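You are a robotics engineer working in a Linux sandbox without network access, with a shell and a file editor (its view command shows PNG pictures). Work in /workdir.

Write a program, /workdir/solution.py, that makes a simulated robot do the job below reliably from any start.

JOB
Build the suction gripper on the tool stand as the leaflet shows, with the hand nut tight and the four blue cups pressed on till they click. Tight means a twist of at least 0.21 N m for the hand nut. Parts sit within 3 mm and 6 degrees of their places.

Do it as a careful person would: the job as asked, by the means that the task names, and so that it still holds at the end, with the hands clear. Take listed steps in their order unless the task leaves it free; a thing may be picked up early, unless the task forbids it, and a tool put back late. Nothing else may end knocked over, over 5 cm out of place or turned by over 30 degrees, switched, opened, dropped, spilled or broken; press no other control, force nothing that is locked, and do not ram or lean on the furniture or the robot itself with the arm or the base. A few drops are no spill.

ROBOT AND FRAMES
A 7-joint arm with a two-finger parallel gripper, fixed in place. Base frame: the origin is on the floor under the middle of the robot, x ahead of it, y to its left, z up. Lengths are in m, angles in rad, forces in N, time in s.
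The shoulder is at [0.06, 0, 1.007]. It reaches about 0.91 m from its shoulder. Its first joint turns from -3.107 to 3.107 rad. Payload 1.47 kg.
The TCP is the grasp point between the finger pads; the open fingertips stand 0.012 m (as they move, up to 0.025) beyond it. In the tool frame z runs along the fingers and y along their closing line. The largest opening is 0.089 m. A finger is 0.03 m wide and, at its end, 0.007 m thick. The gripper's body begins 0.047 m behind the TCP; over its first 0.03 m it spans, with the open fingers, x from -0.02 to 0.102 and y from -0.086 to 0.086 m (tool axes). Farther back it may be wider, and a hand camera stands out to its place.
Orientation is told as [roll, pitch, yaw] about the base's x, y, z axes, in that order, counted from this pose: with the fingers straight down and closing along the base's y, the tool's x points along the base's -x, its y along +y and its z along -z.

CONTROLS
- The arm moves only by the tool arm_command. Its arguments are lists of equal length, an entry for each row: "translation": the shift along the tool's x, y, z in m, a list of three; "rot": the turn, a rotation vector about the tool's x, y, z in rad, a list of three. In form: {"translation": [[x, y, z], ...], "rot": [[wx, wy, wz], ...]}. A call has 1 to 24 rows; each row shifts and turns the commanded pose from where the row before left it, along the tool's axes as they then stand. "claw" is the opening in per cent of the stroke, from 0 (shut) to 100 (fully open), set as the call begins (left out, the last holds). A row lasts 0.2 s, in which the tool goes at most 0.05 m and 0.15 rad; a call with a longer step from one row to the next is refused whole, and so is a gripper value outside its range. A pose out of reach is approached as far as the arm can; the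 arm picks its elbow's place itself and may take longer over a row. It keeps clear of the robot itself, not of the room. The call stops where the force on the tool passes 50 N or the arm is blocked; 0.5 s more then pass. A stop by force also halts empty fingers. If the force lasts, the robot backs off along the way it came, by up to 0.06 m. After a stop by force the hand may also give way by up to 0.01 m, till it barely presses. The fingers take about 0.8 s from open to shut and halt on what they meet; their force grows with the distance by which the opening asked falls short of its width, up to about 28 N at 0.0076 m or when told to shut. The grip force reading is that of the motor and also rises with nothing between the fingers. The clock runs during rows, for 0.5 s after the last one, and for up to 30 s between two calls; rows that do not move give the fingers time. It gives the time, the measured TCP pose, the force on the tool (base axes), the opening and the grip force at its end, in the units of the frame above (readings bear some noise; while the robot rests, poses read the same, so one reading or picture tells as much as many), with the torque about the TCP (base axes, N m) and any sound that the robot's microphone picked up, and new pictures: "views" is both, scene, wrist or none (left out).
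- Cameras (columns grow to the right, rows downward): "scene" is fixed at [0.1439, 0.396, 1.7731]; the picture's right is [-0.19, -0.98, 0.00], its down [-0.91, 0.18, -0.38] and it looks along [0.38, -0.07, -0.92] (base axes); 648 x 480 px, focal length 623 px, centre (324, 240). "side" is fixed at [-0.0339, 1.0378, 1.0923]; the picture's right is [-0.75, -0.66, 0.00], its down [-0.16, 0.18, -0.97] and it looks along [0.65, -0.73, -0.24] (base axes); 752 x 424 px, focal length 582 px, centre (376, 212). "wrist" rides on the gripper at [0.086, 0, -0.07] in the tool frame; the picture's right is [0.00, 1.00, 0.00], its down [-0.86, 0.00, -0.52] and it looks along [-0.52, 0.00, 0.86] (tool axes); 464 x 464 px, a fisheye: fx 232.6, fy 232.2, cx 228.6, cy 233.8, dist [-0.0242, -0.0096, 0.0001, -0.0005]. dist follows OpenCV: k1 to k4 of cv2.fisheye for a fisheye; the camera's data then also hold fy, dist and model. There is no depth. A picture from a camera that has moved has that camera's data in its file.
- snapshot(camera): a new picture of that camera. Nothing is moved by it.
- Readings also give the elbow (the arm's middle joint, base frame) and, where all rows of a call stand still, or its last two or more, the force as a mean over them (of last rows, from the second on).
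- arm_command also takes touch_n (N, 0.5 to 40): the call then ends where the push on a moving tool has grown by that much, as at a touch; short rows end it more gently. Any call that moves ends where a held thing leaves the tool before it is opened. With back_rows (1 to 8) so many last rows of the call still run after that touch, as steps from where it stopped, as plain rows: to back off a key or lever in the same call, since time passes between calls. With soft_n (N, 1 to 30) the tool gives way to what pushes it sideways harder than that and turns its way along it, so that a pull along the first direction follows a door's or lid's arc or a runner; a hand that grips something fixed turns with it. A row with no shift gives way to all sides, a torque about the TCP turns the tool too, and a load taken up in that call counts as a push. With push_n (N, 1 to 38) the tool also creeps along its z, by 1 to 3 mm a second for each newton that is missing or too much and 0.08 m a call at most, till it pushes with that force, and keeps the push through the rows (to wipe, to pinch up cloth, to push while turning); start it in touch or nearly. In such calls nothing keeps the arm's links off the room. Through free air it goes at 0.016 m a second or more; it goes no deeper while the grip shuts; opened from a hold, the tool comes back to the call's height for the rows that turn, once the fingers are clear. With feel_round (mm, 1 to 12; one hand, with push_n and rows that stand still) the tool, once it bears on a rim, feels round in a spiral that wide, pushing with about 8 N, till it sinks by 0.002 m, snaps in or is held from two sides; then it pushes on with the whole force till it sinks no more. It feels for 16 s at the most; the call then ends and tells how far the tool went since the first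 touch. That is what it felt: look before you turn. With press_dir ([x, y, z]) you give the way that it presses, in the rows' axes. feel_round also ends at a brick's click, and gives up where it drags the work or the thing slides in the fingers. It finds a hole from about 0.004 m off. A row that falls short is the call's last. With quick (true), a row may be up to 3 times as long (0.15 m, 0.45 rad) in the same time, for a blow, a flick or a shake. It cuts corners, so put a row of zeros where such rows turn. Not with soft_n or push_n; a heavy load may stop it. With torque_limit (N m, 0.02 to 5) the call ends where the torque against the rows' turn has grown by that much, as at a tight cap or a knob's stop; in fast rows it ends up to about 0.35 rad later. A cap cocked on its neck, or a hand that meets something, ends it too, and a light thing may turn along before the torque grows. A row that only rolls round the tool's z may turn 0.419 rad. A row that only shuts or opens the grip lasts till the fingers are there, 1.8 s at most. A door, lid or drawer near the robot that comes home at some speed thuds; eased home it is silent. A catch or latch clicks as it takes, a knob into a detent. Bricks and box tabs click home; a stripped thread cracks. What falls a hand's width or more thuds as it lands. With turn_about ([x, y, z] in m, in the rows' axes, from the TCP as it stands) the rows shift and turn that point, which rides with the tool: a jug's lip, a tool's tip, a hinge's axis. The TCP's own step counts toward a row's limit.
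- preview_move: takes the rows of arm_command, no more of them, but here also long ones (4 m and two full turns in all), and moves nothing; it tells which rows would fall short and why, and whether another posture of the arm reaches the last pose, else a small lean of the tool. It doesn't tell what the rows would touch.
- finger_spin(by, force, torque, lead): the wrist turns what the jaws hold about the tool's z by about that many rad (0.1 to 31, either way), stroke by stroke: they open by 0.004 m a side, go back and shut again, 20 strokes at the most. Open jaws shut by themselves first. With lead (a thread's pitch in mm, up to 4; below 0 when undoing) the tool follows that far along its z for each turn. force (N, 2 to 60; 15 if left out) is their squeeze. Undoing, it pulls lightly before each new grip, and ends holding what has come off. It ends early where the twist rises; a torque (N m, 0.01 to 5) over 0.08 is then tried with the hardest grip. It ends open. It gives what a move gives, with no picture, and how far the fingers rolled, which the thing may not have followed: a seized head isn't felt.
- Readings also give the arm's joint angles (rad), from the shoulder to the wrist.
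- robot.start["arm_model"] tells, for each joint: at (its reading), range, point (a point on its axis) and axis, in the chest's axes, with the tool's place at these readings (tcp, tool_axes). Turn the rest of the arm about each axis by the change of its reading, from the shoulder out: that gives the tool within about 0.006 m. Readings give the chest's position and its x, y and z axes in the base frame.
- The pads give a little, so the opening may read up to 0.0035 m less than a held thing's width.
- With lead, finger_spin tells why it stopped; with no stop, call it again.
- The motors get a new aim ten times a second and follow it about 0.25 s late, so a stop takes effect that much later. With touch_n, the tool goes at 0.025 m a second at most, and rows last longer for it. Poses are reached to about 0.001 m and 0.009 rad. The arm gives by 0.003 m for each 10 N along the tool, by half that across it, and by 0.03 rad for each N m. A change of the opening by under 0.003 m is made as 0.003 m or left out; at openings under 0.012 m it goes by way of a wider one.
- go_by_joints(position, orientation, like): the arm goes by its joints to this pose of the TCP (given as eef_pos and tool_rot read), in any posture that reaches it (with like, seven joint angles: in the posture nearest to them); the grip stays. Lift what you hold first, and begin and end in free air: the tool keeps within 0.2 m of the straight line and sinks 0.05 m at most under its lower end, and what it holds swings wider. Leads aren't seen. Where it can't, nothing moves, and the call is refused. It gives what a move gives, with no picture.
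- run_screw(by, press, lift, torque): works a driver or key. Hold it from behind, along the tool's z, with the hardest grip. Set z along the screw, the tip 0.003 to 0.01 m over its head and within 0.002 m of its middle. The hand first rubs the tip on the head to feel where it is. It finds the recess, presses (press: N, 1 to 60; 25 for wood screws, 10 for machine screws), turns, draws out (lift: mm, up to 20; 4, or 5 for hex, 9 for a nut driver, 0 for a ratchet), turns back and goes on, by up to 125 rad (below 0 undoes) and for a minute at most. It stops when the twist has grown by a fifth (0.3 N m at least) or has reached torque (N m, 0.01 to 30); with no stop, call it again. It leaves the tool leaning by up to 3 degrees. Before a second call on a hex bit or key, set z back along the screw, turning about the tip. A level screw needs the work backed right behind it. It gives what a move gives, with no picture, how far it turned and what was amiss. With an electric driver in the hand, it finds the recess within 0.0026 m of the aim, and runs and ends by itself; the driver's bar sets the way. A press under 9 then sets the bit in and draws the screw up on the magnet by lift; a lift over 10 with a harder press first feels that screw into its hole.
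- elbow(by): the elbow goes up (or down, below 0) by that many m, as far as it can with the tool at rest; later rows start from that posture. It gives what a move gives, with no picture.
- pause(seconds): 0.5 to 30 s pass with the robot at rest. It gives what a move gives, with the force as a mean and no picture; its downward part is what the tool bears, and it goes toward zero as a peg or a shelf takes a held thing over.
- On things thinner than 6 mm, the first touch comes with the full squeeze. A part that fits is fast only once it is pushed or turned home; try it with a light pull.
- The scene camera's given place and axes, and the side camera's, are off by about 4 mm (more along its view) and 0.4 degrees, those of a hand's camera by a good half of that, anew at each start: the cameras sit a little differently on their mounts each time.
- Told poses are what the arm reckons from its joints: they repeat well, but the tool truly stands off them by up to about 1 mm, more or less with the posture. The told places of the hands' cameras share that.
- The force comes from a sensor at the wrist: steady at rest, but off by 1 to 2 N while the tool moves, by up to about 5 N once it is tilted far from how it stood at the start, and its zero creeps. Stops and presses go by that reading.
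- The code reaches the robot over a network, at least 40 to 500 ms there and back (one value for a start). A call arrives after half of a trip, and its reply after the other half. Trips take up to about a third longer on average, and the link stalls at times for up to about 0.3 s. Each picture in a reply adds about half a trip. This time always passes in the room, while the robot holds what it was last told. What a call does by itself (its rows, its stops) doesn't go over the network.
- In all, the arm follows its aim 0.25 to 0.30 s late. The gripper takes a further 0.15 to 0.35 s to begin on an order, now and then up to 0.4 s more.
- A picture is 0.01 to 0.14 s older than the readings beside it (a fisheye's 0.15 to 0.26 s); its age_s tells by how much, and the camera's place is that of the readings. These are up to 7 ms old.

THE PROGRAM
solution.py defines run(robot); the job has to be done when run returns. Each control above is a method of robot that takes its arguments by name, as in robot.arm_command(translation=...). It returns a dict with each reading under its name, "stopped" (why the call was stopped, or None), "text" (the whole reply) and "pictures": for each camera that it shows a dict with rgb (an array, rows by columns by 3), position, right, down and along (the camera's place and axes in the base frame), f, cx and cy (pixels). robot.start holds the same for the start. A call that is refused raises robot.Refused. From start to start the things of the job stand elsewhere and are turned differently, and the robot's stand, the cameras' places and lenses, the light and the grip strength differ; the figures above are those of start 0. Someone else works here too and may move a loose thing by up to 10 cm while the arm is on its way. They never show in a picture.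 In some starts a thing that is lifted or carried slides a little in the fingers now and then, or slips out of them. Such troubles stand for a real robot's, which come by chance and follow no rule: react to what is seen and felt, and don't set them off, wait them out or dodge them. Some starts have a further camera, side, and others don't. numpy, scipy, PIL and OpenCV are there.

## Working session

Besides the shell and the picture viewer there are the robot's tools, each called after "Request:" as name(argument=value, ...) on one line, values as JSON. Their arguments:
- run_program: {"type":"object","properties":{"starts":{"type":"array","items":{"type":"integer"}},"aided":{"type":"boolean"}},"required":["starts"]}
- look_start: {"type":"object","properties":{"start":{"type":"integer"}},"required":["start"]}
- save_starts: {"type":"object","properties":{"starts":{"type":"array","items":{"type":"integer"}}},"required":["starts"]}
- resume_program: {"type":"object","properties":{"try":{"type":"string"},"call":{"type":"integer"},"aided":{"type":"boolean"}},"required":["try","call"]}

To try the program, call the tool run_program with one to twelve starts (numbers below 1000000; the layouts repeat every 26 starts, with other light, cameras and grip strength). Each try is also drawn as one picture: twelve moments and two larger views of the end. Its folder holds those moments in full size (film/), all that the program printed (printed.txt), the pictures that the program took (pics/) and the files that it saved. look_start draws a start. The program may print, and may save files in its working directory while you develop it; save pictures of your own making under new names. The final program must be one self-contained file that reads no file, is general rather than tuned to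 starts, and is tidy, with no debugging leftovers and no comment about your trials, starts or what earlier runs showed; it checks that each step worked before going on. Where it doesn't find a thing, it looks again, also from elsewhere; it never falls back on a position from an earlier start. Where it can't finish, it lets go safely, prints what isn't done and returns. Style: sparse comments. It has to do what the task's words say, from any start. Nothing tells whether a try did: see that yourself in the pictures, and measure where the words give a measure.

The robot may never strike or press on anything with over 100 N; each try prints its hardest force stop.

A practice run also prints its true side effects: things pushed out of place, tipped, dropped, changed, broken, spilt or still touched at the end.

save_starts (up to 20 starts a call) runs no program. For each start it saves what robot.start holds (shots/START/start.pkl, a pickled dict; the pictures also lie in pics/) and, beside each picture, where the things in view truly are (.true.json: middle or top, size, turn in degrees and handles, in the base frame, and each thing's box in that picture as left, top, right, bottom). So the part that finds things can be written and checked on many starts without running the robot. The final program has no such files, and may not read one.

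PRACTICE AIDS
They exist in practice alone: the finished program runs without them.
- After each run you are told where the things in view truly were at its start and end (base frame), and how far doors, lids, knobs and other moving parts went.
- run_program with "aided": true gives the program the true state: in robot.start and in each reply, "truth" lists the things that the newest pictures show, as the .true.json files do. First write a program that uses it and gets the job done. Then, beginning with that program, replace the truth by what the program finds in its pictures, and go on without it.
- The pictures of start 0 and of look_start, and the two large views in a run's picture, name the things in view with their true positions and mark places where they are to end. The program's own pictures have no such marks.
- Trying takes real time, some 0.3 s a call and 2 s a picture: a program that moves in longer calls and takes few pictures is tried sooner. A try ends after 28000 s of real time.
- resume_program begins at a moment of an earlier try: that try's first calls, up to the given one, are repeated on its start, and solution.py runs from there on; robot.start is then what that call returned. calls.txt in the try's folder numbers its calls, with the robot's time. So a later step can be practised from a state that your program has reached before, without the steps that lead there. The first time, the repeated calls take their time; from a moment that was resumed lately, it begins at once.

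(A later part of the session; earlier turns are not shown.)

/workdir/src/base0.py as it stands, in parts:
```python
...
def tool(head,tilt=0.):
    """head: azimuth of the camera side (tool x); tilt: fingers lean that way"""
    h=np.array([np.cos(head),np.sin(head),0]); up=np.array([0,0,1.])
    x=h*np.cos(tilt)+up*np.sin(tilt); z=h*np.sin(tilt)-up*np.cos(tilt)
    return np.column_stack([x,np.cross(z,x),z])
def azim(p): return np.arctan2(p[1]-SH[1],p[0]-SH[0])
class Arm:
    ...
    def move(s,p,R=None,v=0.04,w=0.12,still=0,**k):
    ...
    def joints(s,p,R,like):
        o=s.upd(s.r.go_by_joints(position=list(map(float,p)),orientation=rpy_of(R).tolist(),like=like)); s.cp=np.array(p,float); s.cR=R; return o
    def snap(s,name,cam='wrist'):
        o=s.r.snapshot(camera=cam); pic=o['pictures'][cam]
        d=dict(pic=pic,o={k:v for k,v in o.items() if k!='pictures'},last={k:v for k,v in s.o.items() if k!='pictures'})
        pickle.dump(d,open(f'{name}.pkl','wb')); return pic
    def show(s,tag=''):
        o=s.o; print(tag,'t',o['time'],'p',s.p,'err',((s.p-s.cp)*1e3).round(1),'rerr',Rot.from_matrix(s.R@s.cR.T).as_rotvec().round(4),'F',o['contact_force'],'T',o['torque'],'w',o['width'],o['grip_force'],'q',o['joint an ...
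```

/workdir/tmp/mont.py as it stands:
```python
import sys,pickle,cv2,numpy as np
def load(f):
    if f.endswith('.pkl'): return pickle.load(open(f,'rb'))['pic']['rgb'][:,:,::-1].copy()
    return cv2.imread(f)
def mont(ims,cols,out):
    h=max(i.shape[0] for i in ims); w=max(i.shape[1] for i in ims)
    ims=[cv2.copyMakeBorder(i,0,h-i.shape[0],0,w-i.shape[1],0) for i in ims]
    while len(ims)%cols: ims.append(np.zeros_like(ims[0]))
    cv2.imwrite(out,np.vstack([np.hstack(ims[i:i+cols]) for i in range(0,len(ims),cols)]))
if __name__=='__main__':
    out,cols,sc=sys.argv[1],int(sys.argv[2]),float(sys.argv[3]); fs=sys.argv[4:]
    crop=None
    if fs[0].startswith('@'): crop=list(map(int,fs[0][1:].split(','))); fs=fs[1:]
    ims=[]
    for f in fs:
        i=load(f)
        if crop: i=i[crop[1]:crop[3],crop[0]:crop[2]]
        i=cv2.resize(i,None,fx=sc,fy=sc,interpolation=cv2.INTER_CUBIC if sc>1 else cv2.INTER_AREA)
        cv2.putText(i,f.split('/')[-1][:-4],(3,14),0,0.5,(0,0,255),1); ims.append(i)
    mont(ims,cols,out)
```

View /workdir/tmp/a.png

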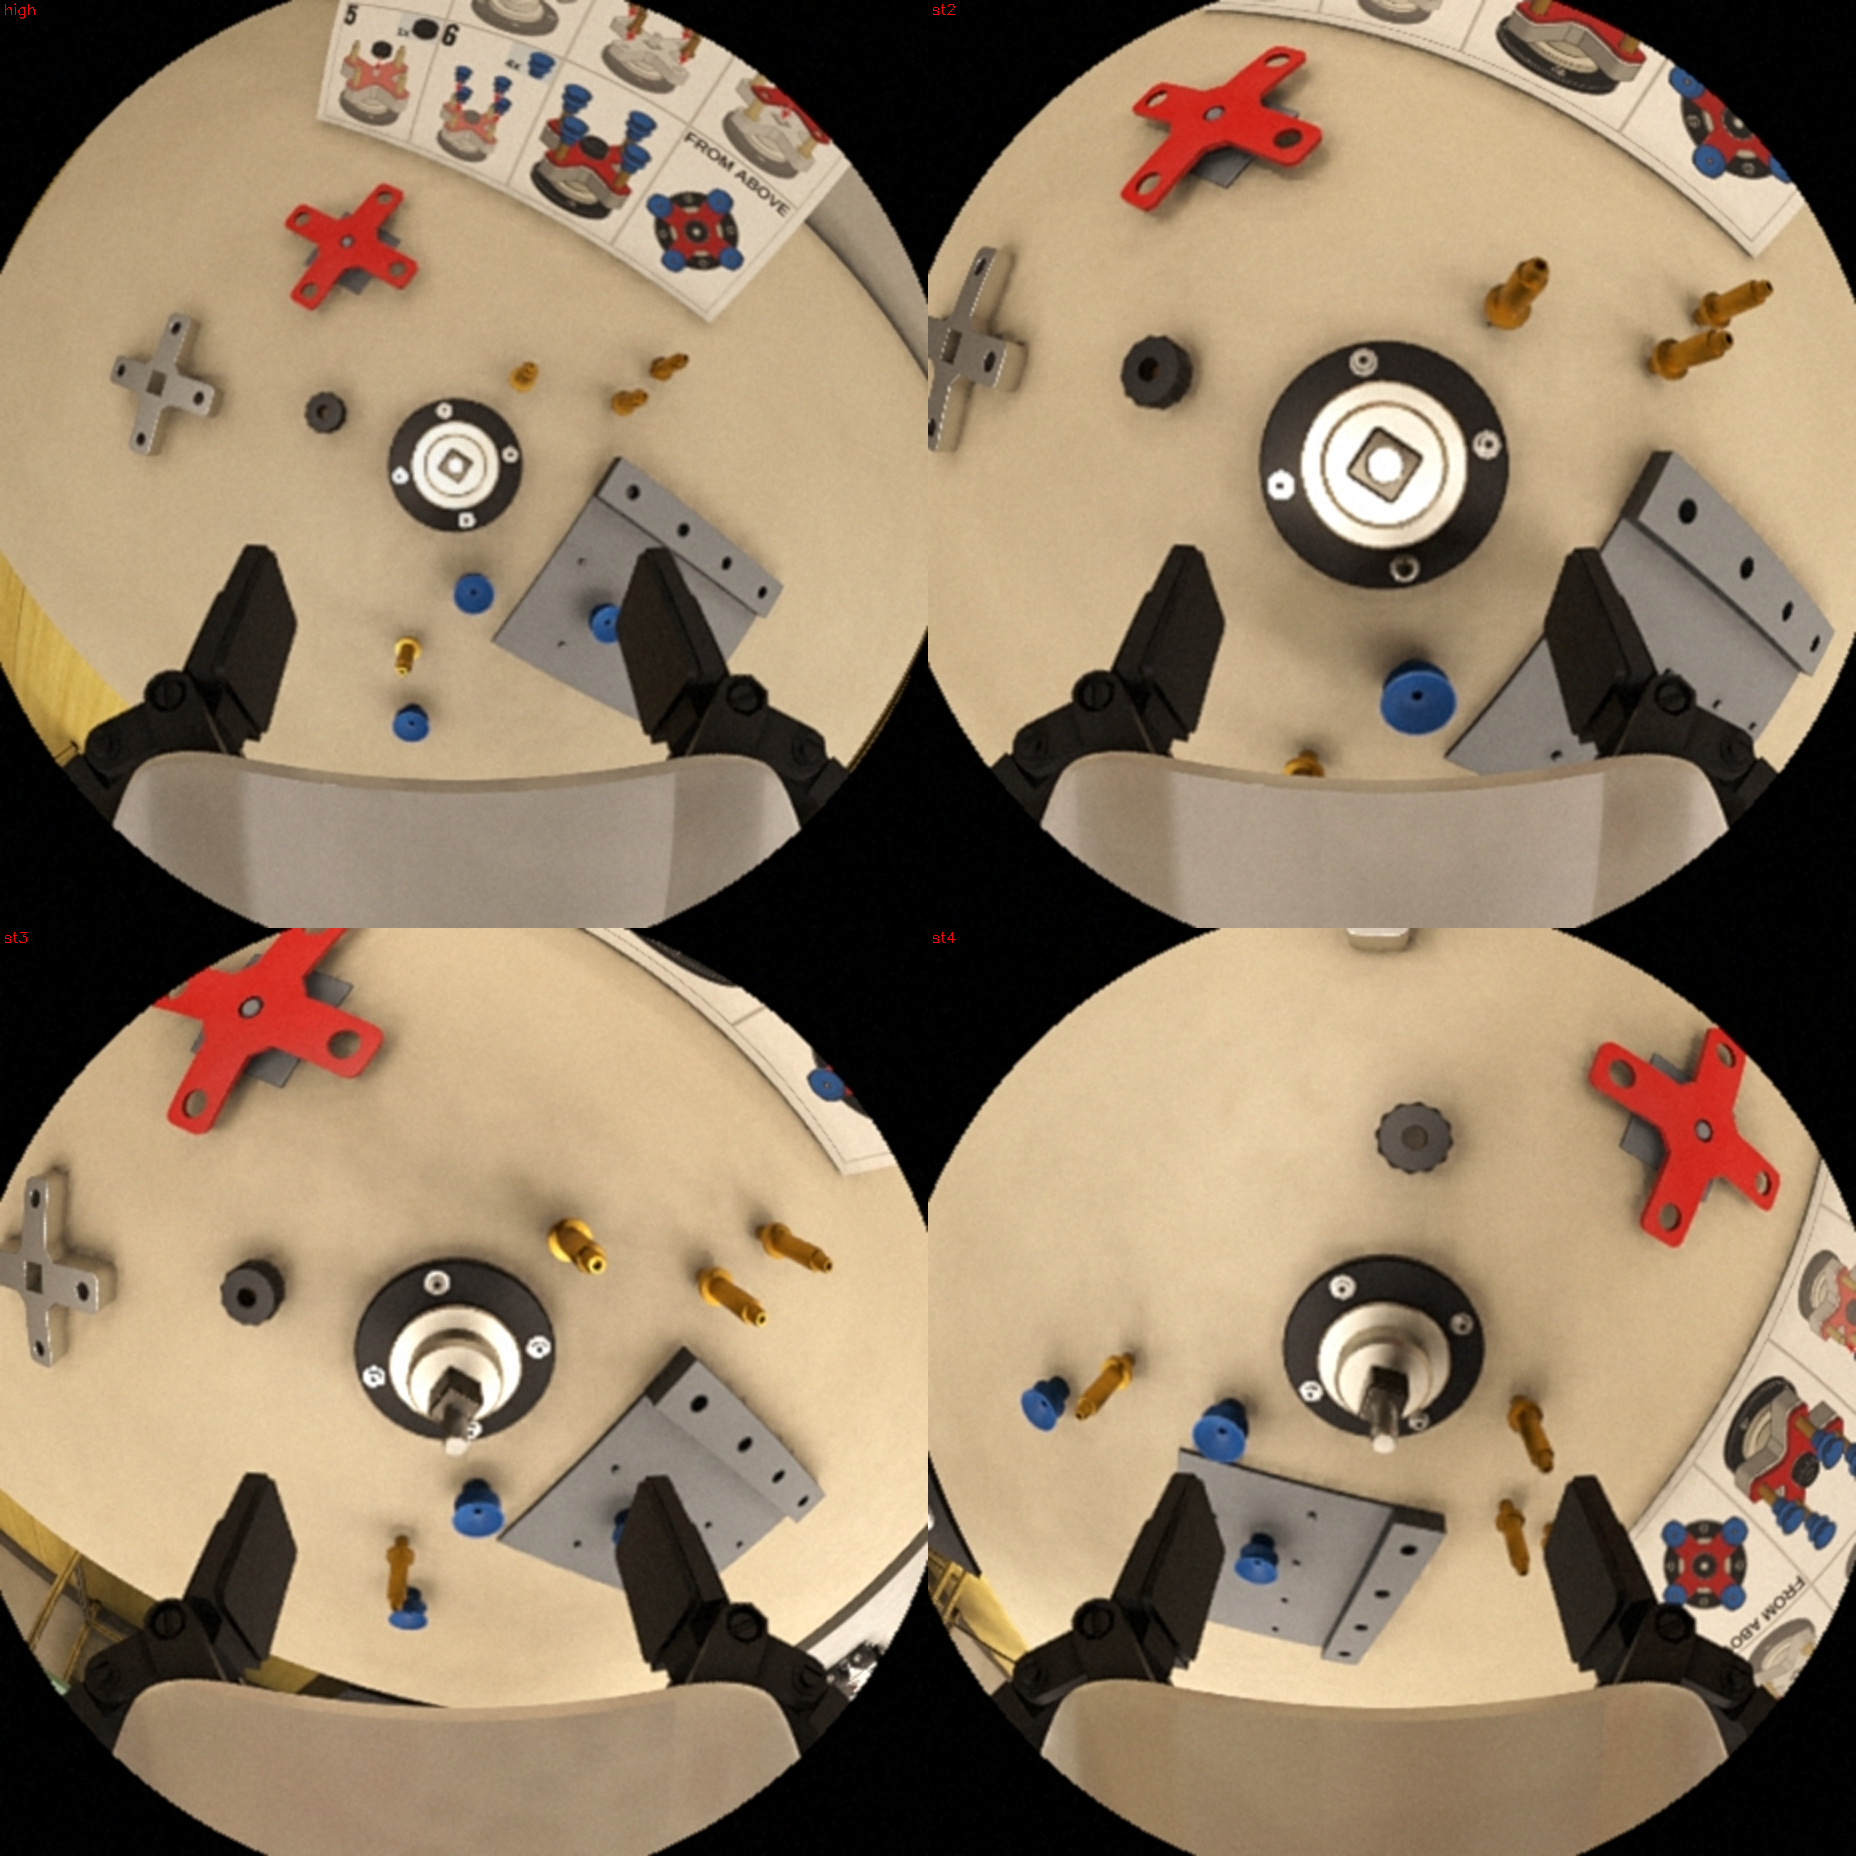

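View /workdir/tmp/b.png

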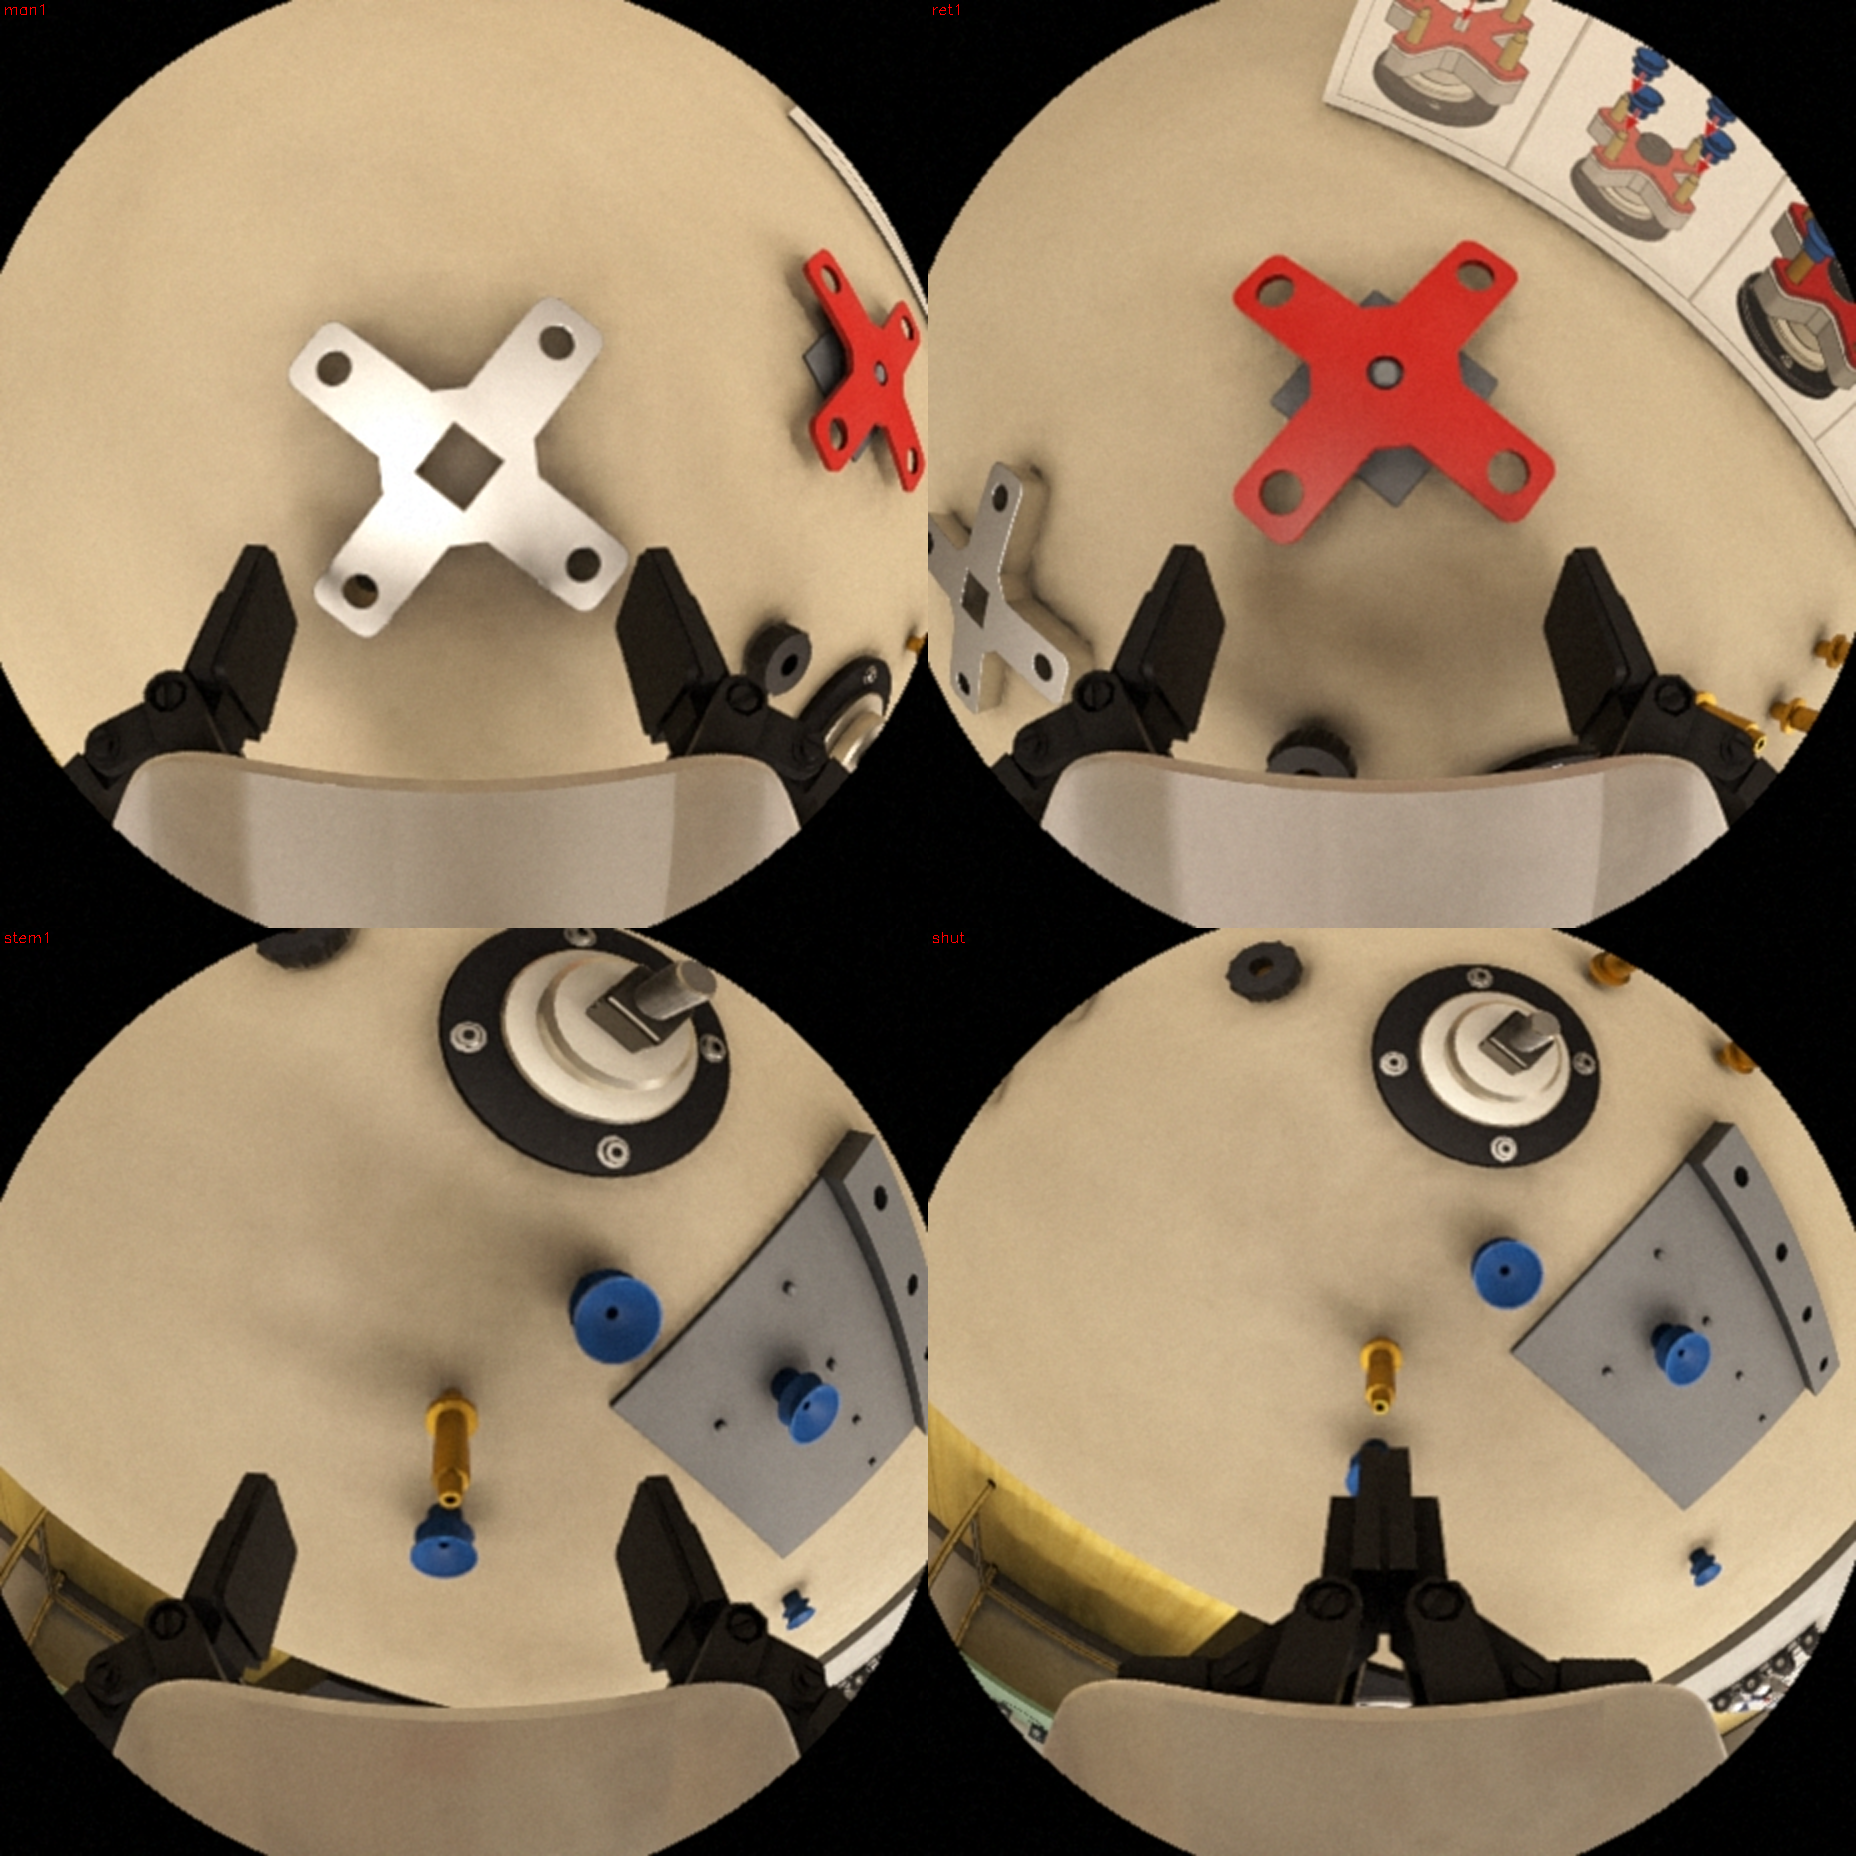

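```bash
cd /workdir; cat > src/e2.py <<'E'
def run(robot):
    a=Arm(robot)
    st=np.array([0.59,0.35,0.74]); az=azim(st)
    def view(name,tgt,dist,head,tilt,ang=0.0,via=True):
        R=tool(head,tilt); d=np.array([-np.sin(0.54+ang),0,np.cos(0.54+ang)])
        p=np.array(tgt)-R@(np.array([0.086,0,-0.07])+dist*d)
        if via:
            a.move([a.cp[0],a.cp[1],0.95]); a.move([p[0],p[1],0.95],R)
        o=a.move(p,R,still=2); a.show(name); a.snap(name)
    o=a.joints([0.45,0.26,1.0],tool(az,0.3),[az,0,0,1.7,0,1.3,0])
    view('stA',st+[0,0,0.05],0.17,az+1.9,-0.5,0.1)
    view('stB',st+[0,0,0.07],0.15,az+1.9,-0.5,0.0)
    t=[0.471,-0.041,0.754]
    view('cupA',t,0.12,azim(t)+1.5,-0.5,0.0)
    view('cupB',t,0.085,azim(t)+1.5,-0.4,-0.2,False)
    view('cupC',t,0.11,azim(t),0.54,-0.3)
    t=[0.454,0.302,0.77]
    view('stemA',t,0.13,azim(t)+1.2,-0.5,-0.1)
    view('stemB',t,0.10,azim(t)+1.2,-0.3,-0.3,False)
    t=[0.569,0.453,0.75]
    view('nutA',t,0.10,azim(t)+0.9,0.0,-0.3)
    view('nutB',t,0.11,azim(t),0.54,-0.2)
    t=[0.507,0.601,0.75]
    view('manA',t,0.14,azim(t),0.3,-0.2)
    t=[0.69,0.52,0.75]
    view('retA',t,0.16,azim(t),0.9,-0.5)
    t=[0.9,0.4,0.87]
    view('leaf',t,0.22,azim(t)-0.3,1.3,-0.1)
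E
cat src/base0.py src/e2.py > solution.py
```

```text
(no output)
```

Request:
run_program(starts=[0], aided=true)

```text
start 0: the program ran to its end; ended at 71 s after 45 calls; force stops 0; side effects: none; picture: runs/004_start0/film.png
truly, at the start (base frame, m): cross manifold middle [0.507, 0.601, 0.75], turned 15.0 degrees; cross retainer middle [0.69, 0.52, 0.758], turned -90.0 degrees; brass stem middle [0.67, 0.344, 0.769], turned 136.0 degrees; brass stem middle [0.743, 0.258, 0.769], turned -3.0 degrees; brass stem middle [0.454, 0.302, 0.769], turned -47.0 degrees; brass stem middle [0.7, 0.27, 0.769], turned 123.0 degrees; suction cup middle [0.52, 0.288, 0.754], turned 115.0 degrees; suction cup middle [0.399, 0.265, 0.754], turned -6.0 degrees; suction cup middle [0.555, 0.188, 0.759], turned -150.0 degrees; suction cup middle [0.471, -0.041, 0.754], turned -88.0 degrees; hand nut middle [0.569, 0.453, 0.749], turned -63.0 degrees
truly, at the end (base frame, m): cross manifold middle [0.507, 0.601, 0.75], turned 15.0 degrees; cross retainer middle [0.69, 0.52, 0.758], turned -90.0 degrees; brass stem middle [0.67, 0.344, 0.769], turned 136.0 degrees; brass stem middle [0.743, 0.258, 0.769], turned -3.0 degrees; brass stem middle [0.454, 0.302, 0.769], turned -47.0 degrees; brass stem middle [0.7, 0.27, 0.769], turned 123.0 degrees; suction cup middle [0.52, 0.288, 0.754], turned 115.0 degrees; suction cup middle [0.399, 0.265, 0.754], turned -6.0 degrees; suction cup middle [0.555, 0.188, 0.759], turned -150.0 degrees; suction cup middle [0.471, -0.041, 0.754], turned -88.0 degrees; hand nut middle [0.485, 0.418, 0.749], turned -159.0 degrees; leaflet middle [0.904, 0.449, 0.873], turned -88.0 degrees
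stA t 9.6 p [0.5534 0.3775 0.8406] err [-0.6 -0.3 -0.2] rerr [ 0.0026  0.0005 -0.0011] F [-0.2, 0.5, -0.2] T [-0.05, -0.03, -0.02] w 0.0887 0.0 q [0.733, 0.62, 0.086, 1.609, -0.677, 0.972, -1.274] None
stB t 15.1 p [0.5734 0.362  0.8649] err [-0.5 -0.4 -0.8] rerr [ 0.0032  0.0013 -0.0011] F [0.2, 0.2, -0.2] T [-0.01, 0.03, -0.02] w 0.0887 0.1 q [0.686, 0.593, 0.096, 1.583, -0.665, 0.998, -1.34] None
cupA t 21.7 p [ 0.47   -0.046   0.7947] err [-0.1  0.5  0.2] rerr [-0.003   0.0005  0.003 ] F [-0.2, 0.3, -0.4] T [-0.06, -0.01, 0.0] w 0.0887 0.1 q [0.278, 0.232, -0.188, 2.337, -0.625, 0.82, -0.824] None
cupB t 23.3 p [ 0.4629 -0.0896  0.7859] err [ 0.2 -0.2  0.1] rerr [-0.0003 -0.0018 -0.0042] F [-0.2, 0.0, -0.3] T [0.0, -0.01, 0.02] w 0.0887 0.0 q [0.164, 0.202, -0.236, 2.405, -0.588, 0.668, -0.976] None
cupC t 30.9 p [ 0.4005 -0.0335  0.7577] err [-0.6  0.5  2.9] rerr [-0.002  -0.0028  0.0028] F [-2.8, 1.4, 9.2] T [0.05, 0.09, -0.01] w 0.0893 0.0 q [-0.307, 0.241, 0.232, 3.04, 0.089, -0.679, -0.086] None
stemA t 38.9 p [0.4549 0.2985 0.8264] err [-0.2  0.4 -0.1] rerr [ 0.0002  0.0028 -0.0038] F [0.1, 0.3, -0.2] T [-0.05, 0.02, 0.0] w 0.0887 0.0 q [0.607, 0.469, 0.248, 1.859, -0.572, 1.185, -0.691] None
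stemB t 40.5 p [0.4685 0.2528 0.8147] err [0.1 0.2 0.4] rerr [-0.0014 -0.0024  0.0002] F [-0.1, 0.2, -0.1] T [-0.03, -0.02, 0.0] w 0.0887 0.1 q [0.424, 0.342, 0.25, 2.072, -0.468, 0.908, -0.866] None
nutA t 45.9 p [0.5724 0.3912 0.7772] err [-0.1  0.3  0.1] rerr [ 0.0001 -0.002  -0.0017] F [-0.1, 0.0, 0.1] T [0.0, 0.0, -0.01] w 0.0887 0.1 q [0.463, 0.834, 0.262, 1.403, -0.243, 0.935, -0.84] None
nutB t 52.2 p [0.5297 0.4115 0.7642] err [ 5.2 -1.9 10.6] rerr [-0.0098 -0.0249 -0.0092] F [-0.9, -6.5, 16.0] T [-0.76, -0.35, -0.2] w 0.0905 2.9 q [0.752, 0.635, -0.068, 2.065, -0.23, -0.112, 0.22] None
manA t 57.7 p [0.4732 0.5563 0.7972] err [-0.5  0.1 -0.4] rerr [-0.0013  0.0033 -0.0041] F [0.2, 0.3, 0.1] T [-0.03, 0.03, -0.01] w 0.0887 0.0 q [0.785, 0.777, 0.18, 1.529, -0.22, 0.557, 0.138] None
retA t 64.2 p [0.5988 0.4495 0.7582] err [ 1.3  5.8 14.7] rerr [ 0.0079 -0.0143  0.0026] F [-3.6, -0.5, 18.7] T [-0.32, 0.07, -0.15] w 0.0896 1.1 q [0.801, 0.935, -0.161, 1.848, -0.127, -0.557, 0.216] None
leaf t 70.3 p [0.7788 0.383  0.9114] err [-0.2  0.6 -0.5] rerr [-0.0025  0.0006  0.0005] F [0.1, 0.2, 0.0] T [0.03, 0.04, -0.03] w 0.0887 0.1 q [1.145, 1.286, -0.925, 1.382, 0.586, -0.304, 0.456] None
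```

```bash
cd /workdir/runs/004_start0; python3 ../../tmp/mont.py ../../tmp/a.png 3 3 @130,110,330,350 stA.pkl stB.pkl cupA.pkl cupB.pkl stemA.pkl stemB.pkl;  python3 ../../tmp/mont.py ../../tmp/b.png 2 2 nutA.pkl manA.pkl retA.pkl leaf.pkl
```

```text
(no output)
```

View /workdir/tmp/a.png

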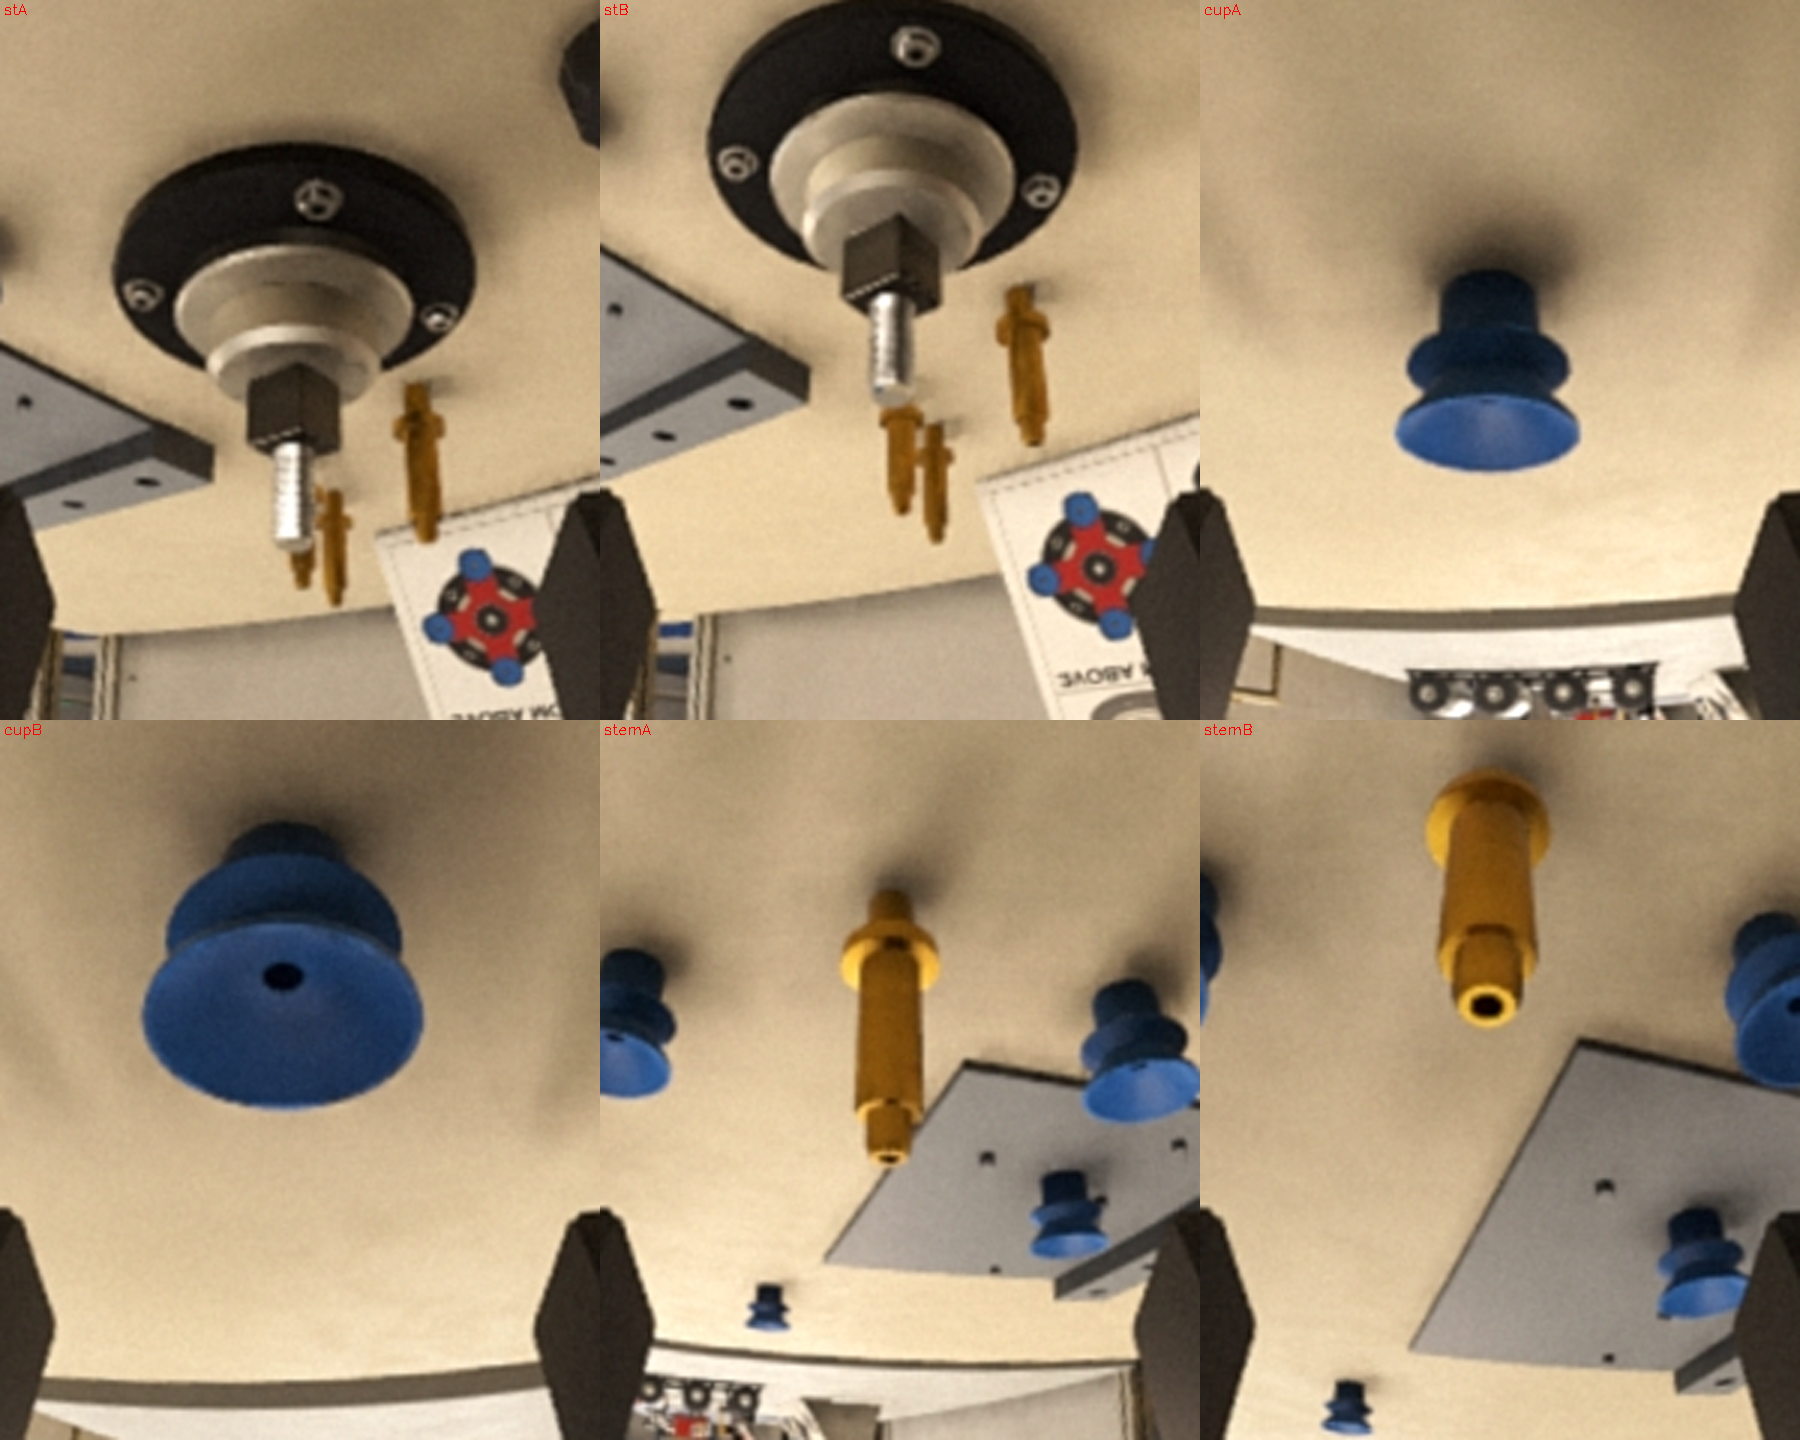

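View /workdir/tmp/b.png

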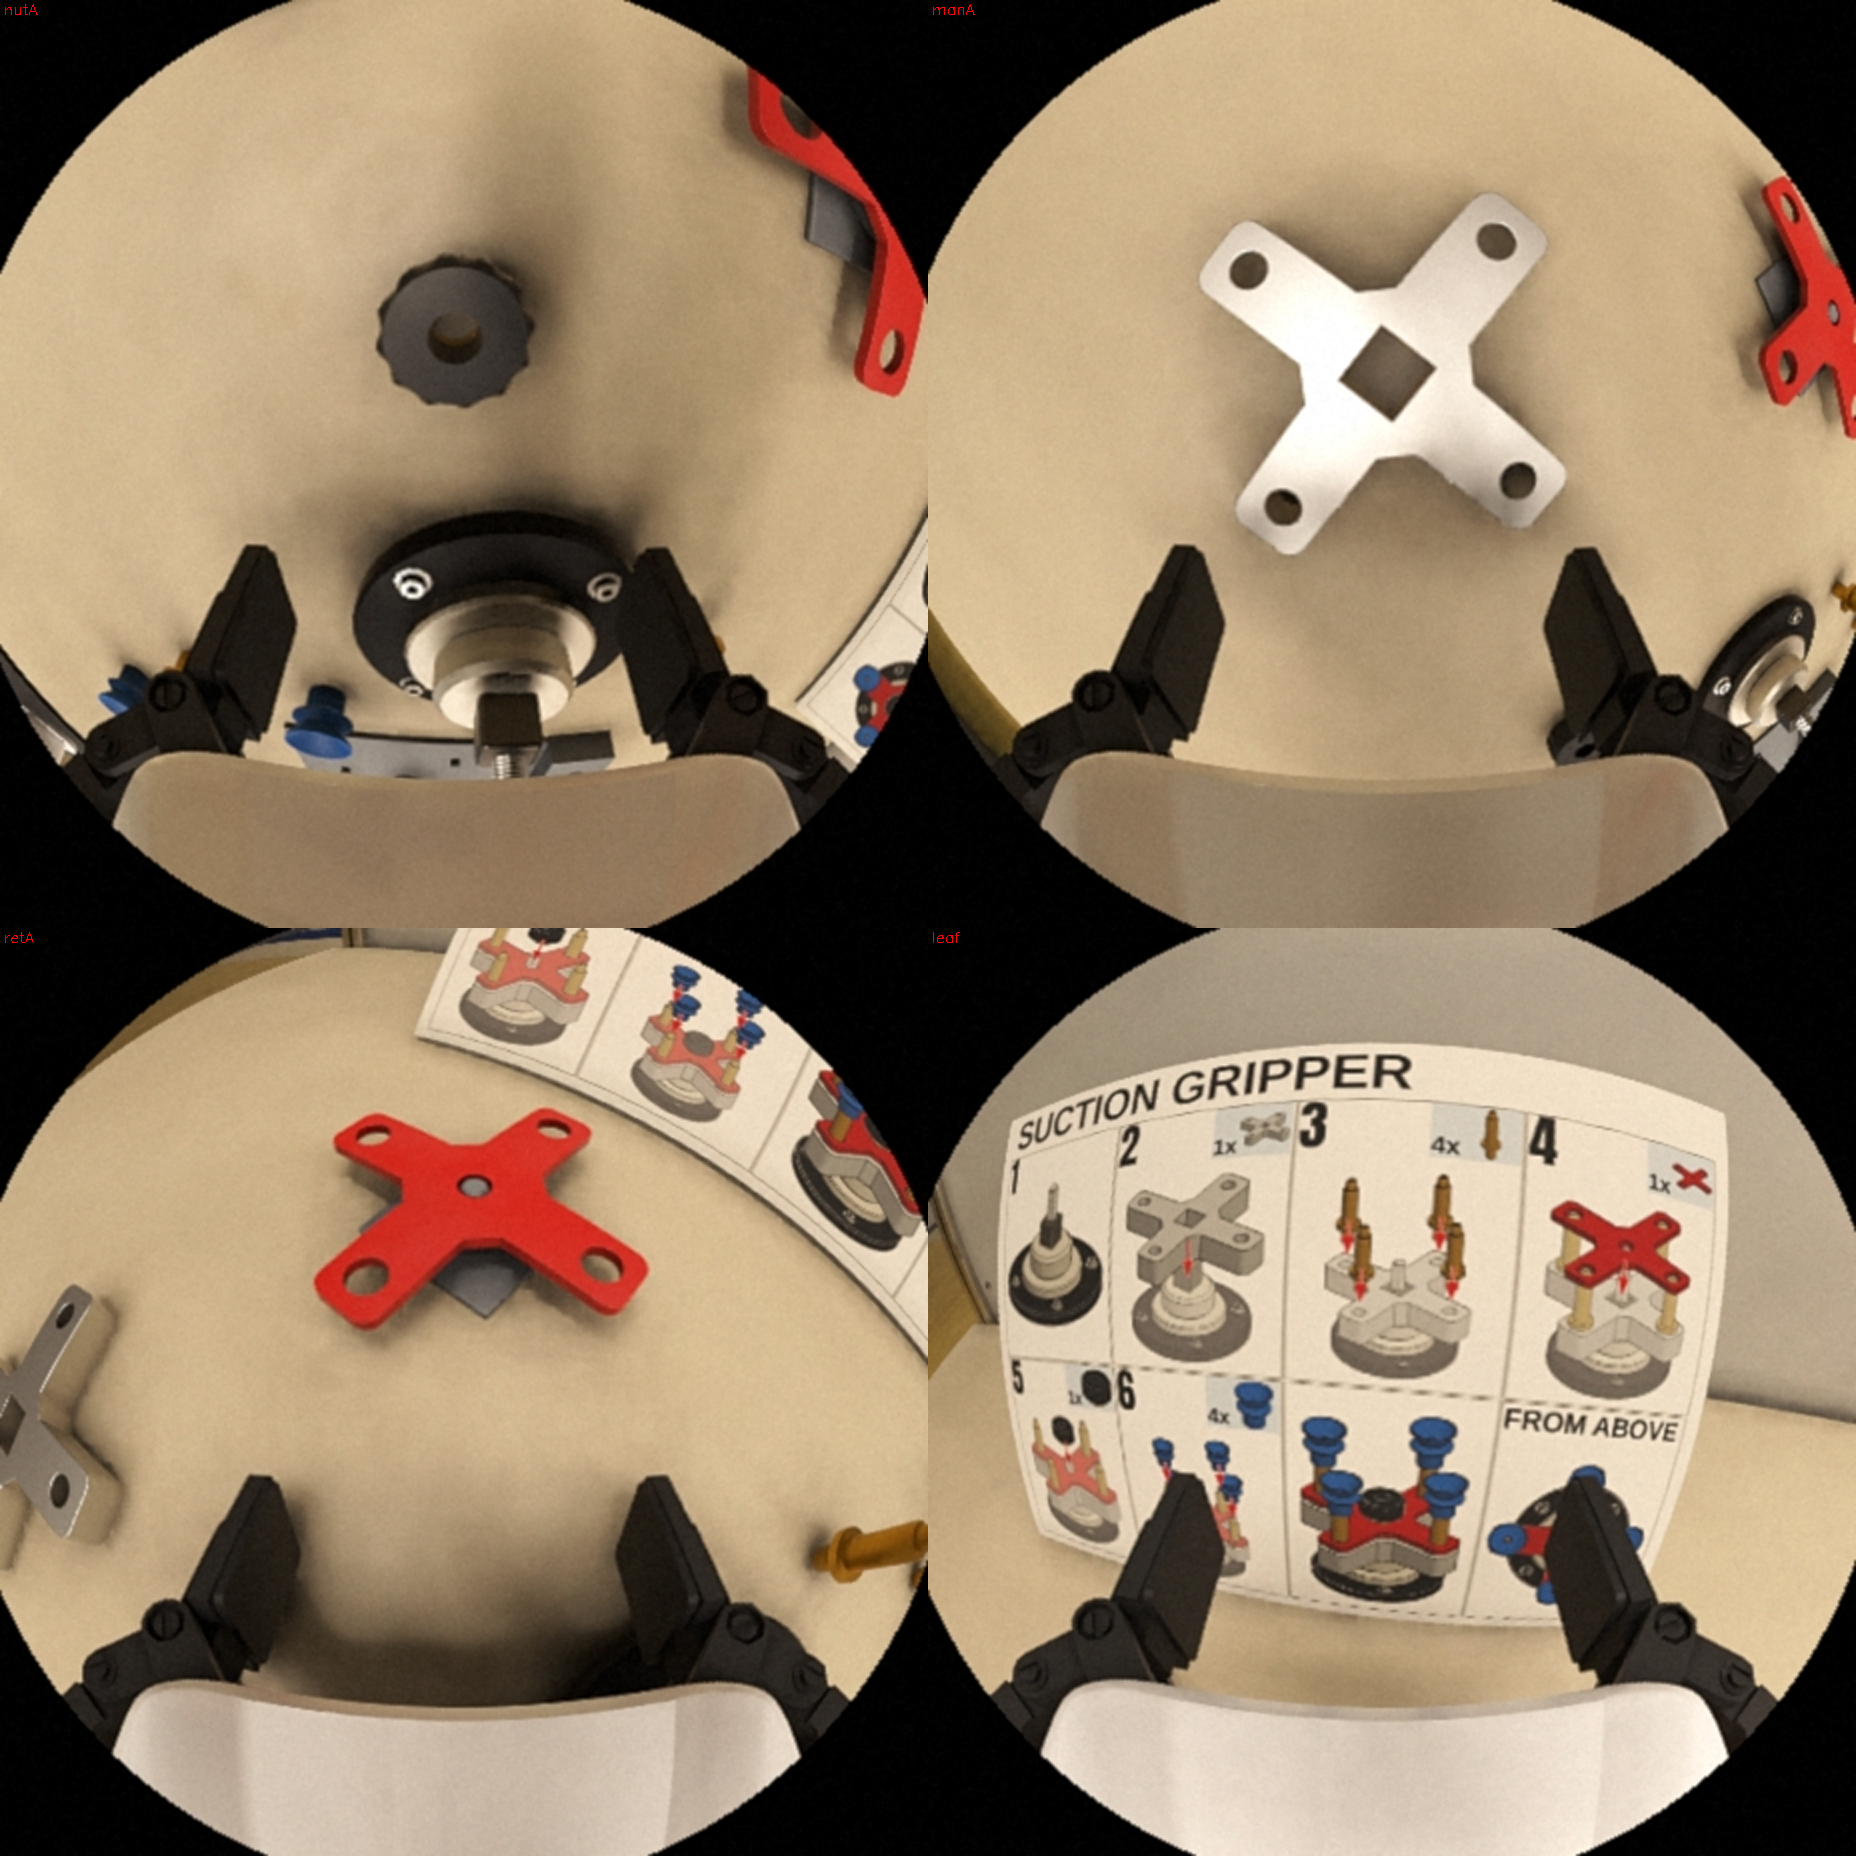

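```bash
cd /workdir; cat > tmp/vis0.py <<'E'
import numpy as np, cv2, pickle
from scipy.spatial.transform import Rotation as Rot
def L(f): return pickle.load(open(f,'rb'))
class View:
    def __init__(s,pic,cal=np.zeros(6)):
        s.pic=pic; s.rgb=pic['rgb']; s.f=np.array([pic['f'],pic.get('fy',pic['f'])]); s.c=np.array([pic['cx'],pic['cy']])
        s.k=pic.get('dist'); A=np.column_stack([pic['right'],pic['down'],pic['along']]); u,_,v=np.linalg.svd(A); s.A0=u@v; s.C0=np.array(pic['position'],float); s.set(cal)
        s.img=s.rgb.astype(np.float32)
    def set(s,cal):
        s.C=s.C0+s.A0@cal[:3]; s.A=s.A0@Rot.from_rotvec(cal[3:6]).as_matrix(); s.dc=cal[6:8] if len(cal)>6 else 0; s.df=1+cal[8] if len(cal)>8 else 1; return s
    def px(s,P):
        q=(np.asarray(P)-s.C)@s.A
        if s.k is None: return q[...,:2]/q[...,2:]*s.f+s.c
        r=np.hypot(q[...,0],q[...,1])+1e-12; t=np.arctan2(r,q[...,2]); t2=t*t; k=s.k
        d=t*(1+t2*(k[0]+t2*(k[1]+t2*(k[2]+t2*k[3]))))
        return q[...,:2]*(d/r)[...,None]*s.f*s.df+s.c+s.dc
    def ray(s,uv):
        m=(np.asarray(uv,float)-s.c-s.dc)/s.f/s.df
        if s.k is None: q=np.concatenate([m,np.ones(m.shape[:-1]+(1,))],-1)
        else:
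            d=np.linalg.norm(m,axis=-1)+1e-12; t=d.copy(); k=s.k
            for _ in range(8): t2=t*t; t=d/(1+t2*(k[0]+t2*(k[1]+t2*(k[2]+t2*k[3]))))
            q=np.concatenate([m*(np.sin(t)/d)[...,None],np.cos(t)[...,None]],-1)
        q=q@s.A.T; return q/np.linalg.norm(q,axis=-1,keepdims=True)
    def on(s,uv,z):
        r=s.ray(uv); return s.C+r*((z-s.C[2])/r[...,2])[...,None]
    def warp(s,o,e1,e2,u,v):
        U,V=np.meshgrid(u,v); P=np.asarray(o)+U[...,None]*e1+V[...,None]*e2; m=s.px(P).astype(np.float32)
        return cv2.remap(s.rgb,m[...,0],m[...,1],cv2.INTER_CUBIC)
def grid(im,u,v,step=0.005):
    im=im.copy(); 
    for k in range(int(np.ceil(min(u)/step)),int(max(u)/step)+1):
        x=int(round((k*step-u[0])/(u[1]-u[0]))); im[:,min(x,im.shape[1]-1)]=(im[:,min(x,im.shape[1]-1)]*0.6+np.array([0,100,0])).clip(0,255)
        if k%2==0: cv2.putText(im,f'{k*step*1e3:.0f}',(x,12),0,0.4,(255,0,255),1)
    for k in range(int(np.ceil(min(v)/step)),int(max(v)/step)+1):
        y=min(int(round((k*step-v[0])/(v[1]-v[0]))),im.shape[0]-1); im[y]=(im[y]*0.6+np.array([0,100,0])).clip(0,255)
        if k%2==0: cv2.putText(im,f'{k*step*1e3:.0f}',(0,y),0,0.4,(255,0,255),1)
    return im
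E
cat > tmp/m1.py <<'E'
from vis0 import *
from mont import mont
ims=[]
def side(f,c,w,h,res):
    v=View(L(f)['pic']); d=np.array(c)-v.C; d[2]=0; d/=np.linalg.norm(d); e1=np.cross(d,[0,0,1.])
    u=np.arange(-w,w,res); vv=np.arange(h,-0.012,-res)
    ims.append(grid(v.warp(c,e1,np.array([0,0,1.]),u,vv),u,vv)[:,:,::-1])
r='../runs/004_start0/'
side(r+'stB.pkl',[0.59,0.35,0.74],0.055,0.105,0.00014)
side(r+'cupA.pkl',[0.471,-0.041,0.74],0.02,0.042,0.00007)
side(r+'stemA.pkl',[0.454,0.302,0.74],0.02,0.068,0.0001)
mont(ims,3,'a.png'); ims=[]
def top(f,c,yaw,w,res):
    v=View(L(f)['pic']); e1=np.array([np.cos(yaw),np.sin(yaw),0]); e2=np.cross([0,0,1.],e1); u=np.arange(-w,w,res)
    ims.append(grid(v.warp(c,e1,e2,u,-u),u,-u)[:,:,::-1])
top(r+'manA.pkl',[0.507,0.601,0.76],np.radians(15),0.07,0.00016)
top('../runs/003_start0/ret1.pkl',[0.69,0.52,0.761],0,0.07,0.00016)
top('../runs/003_start0/st2.pkl',[0.59,0.35,0.748],0,0.07,0.00016)
top(r+'nutA.pkl',[0.569,0.453,0.759],0,0.035,0.00008)
mont(ims,2,'b.png')
E
cd tmp; python3 m1.py
```

```text
(no output)
```

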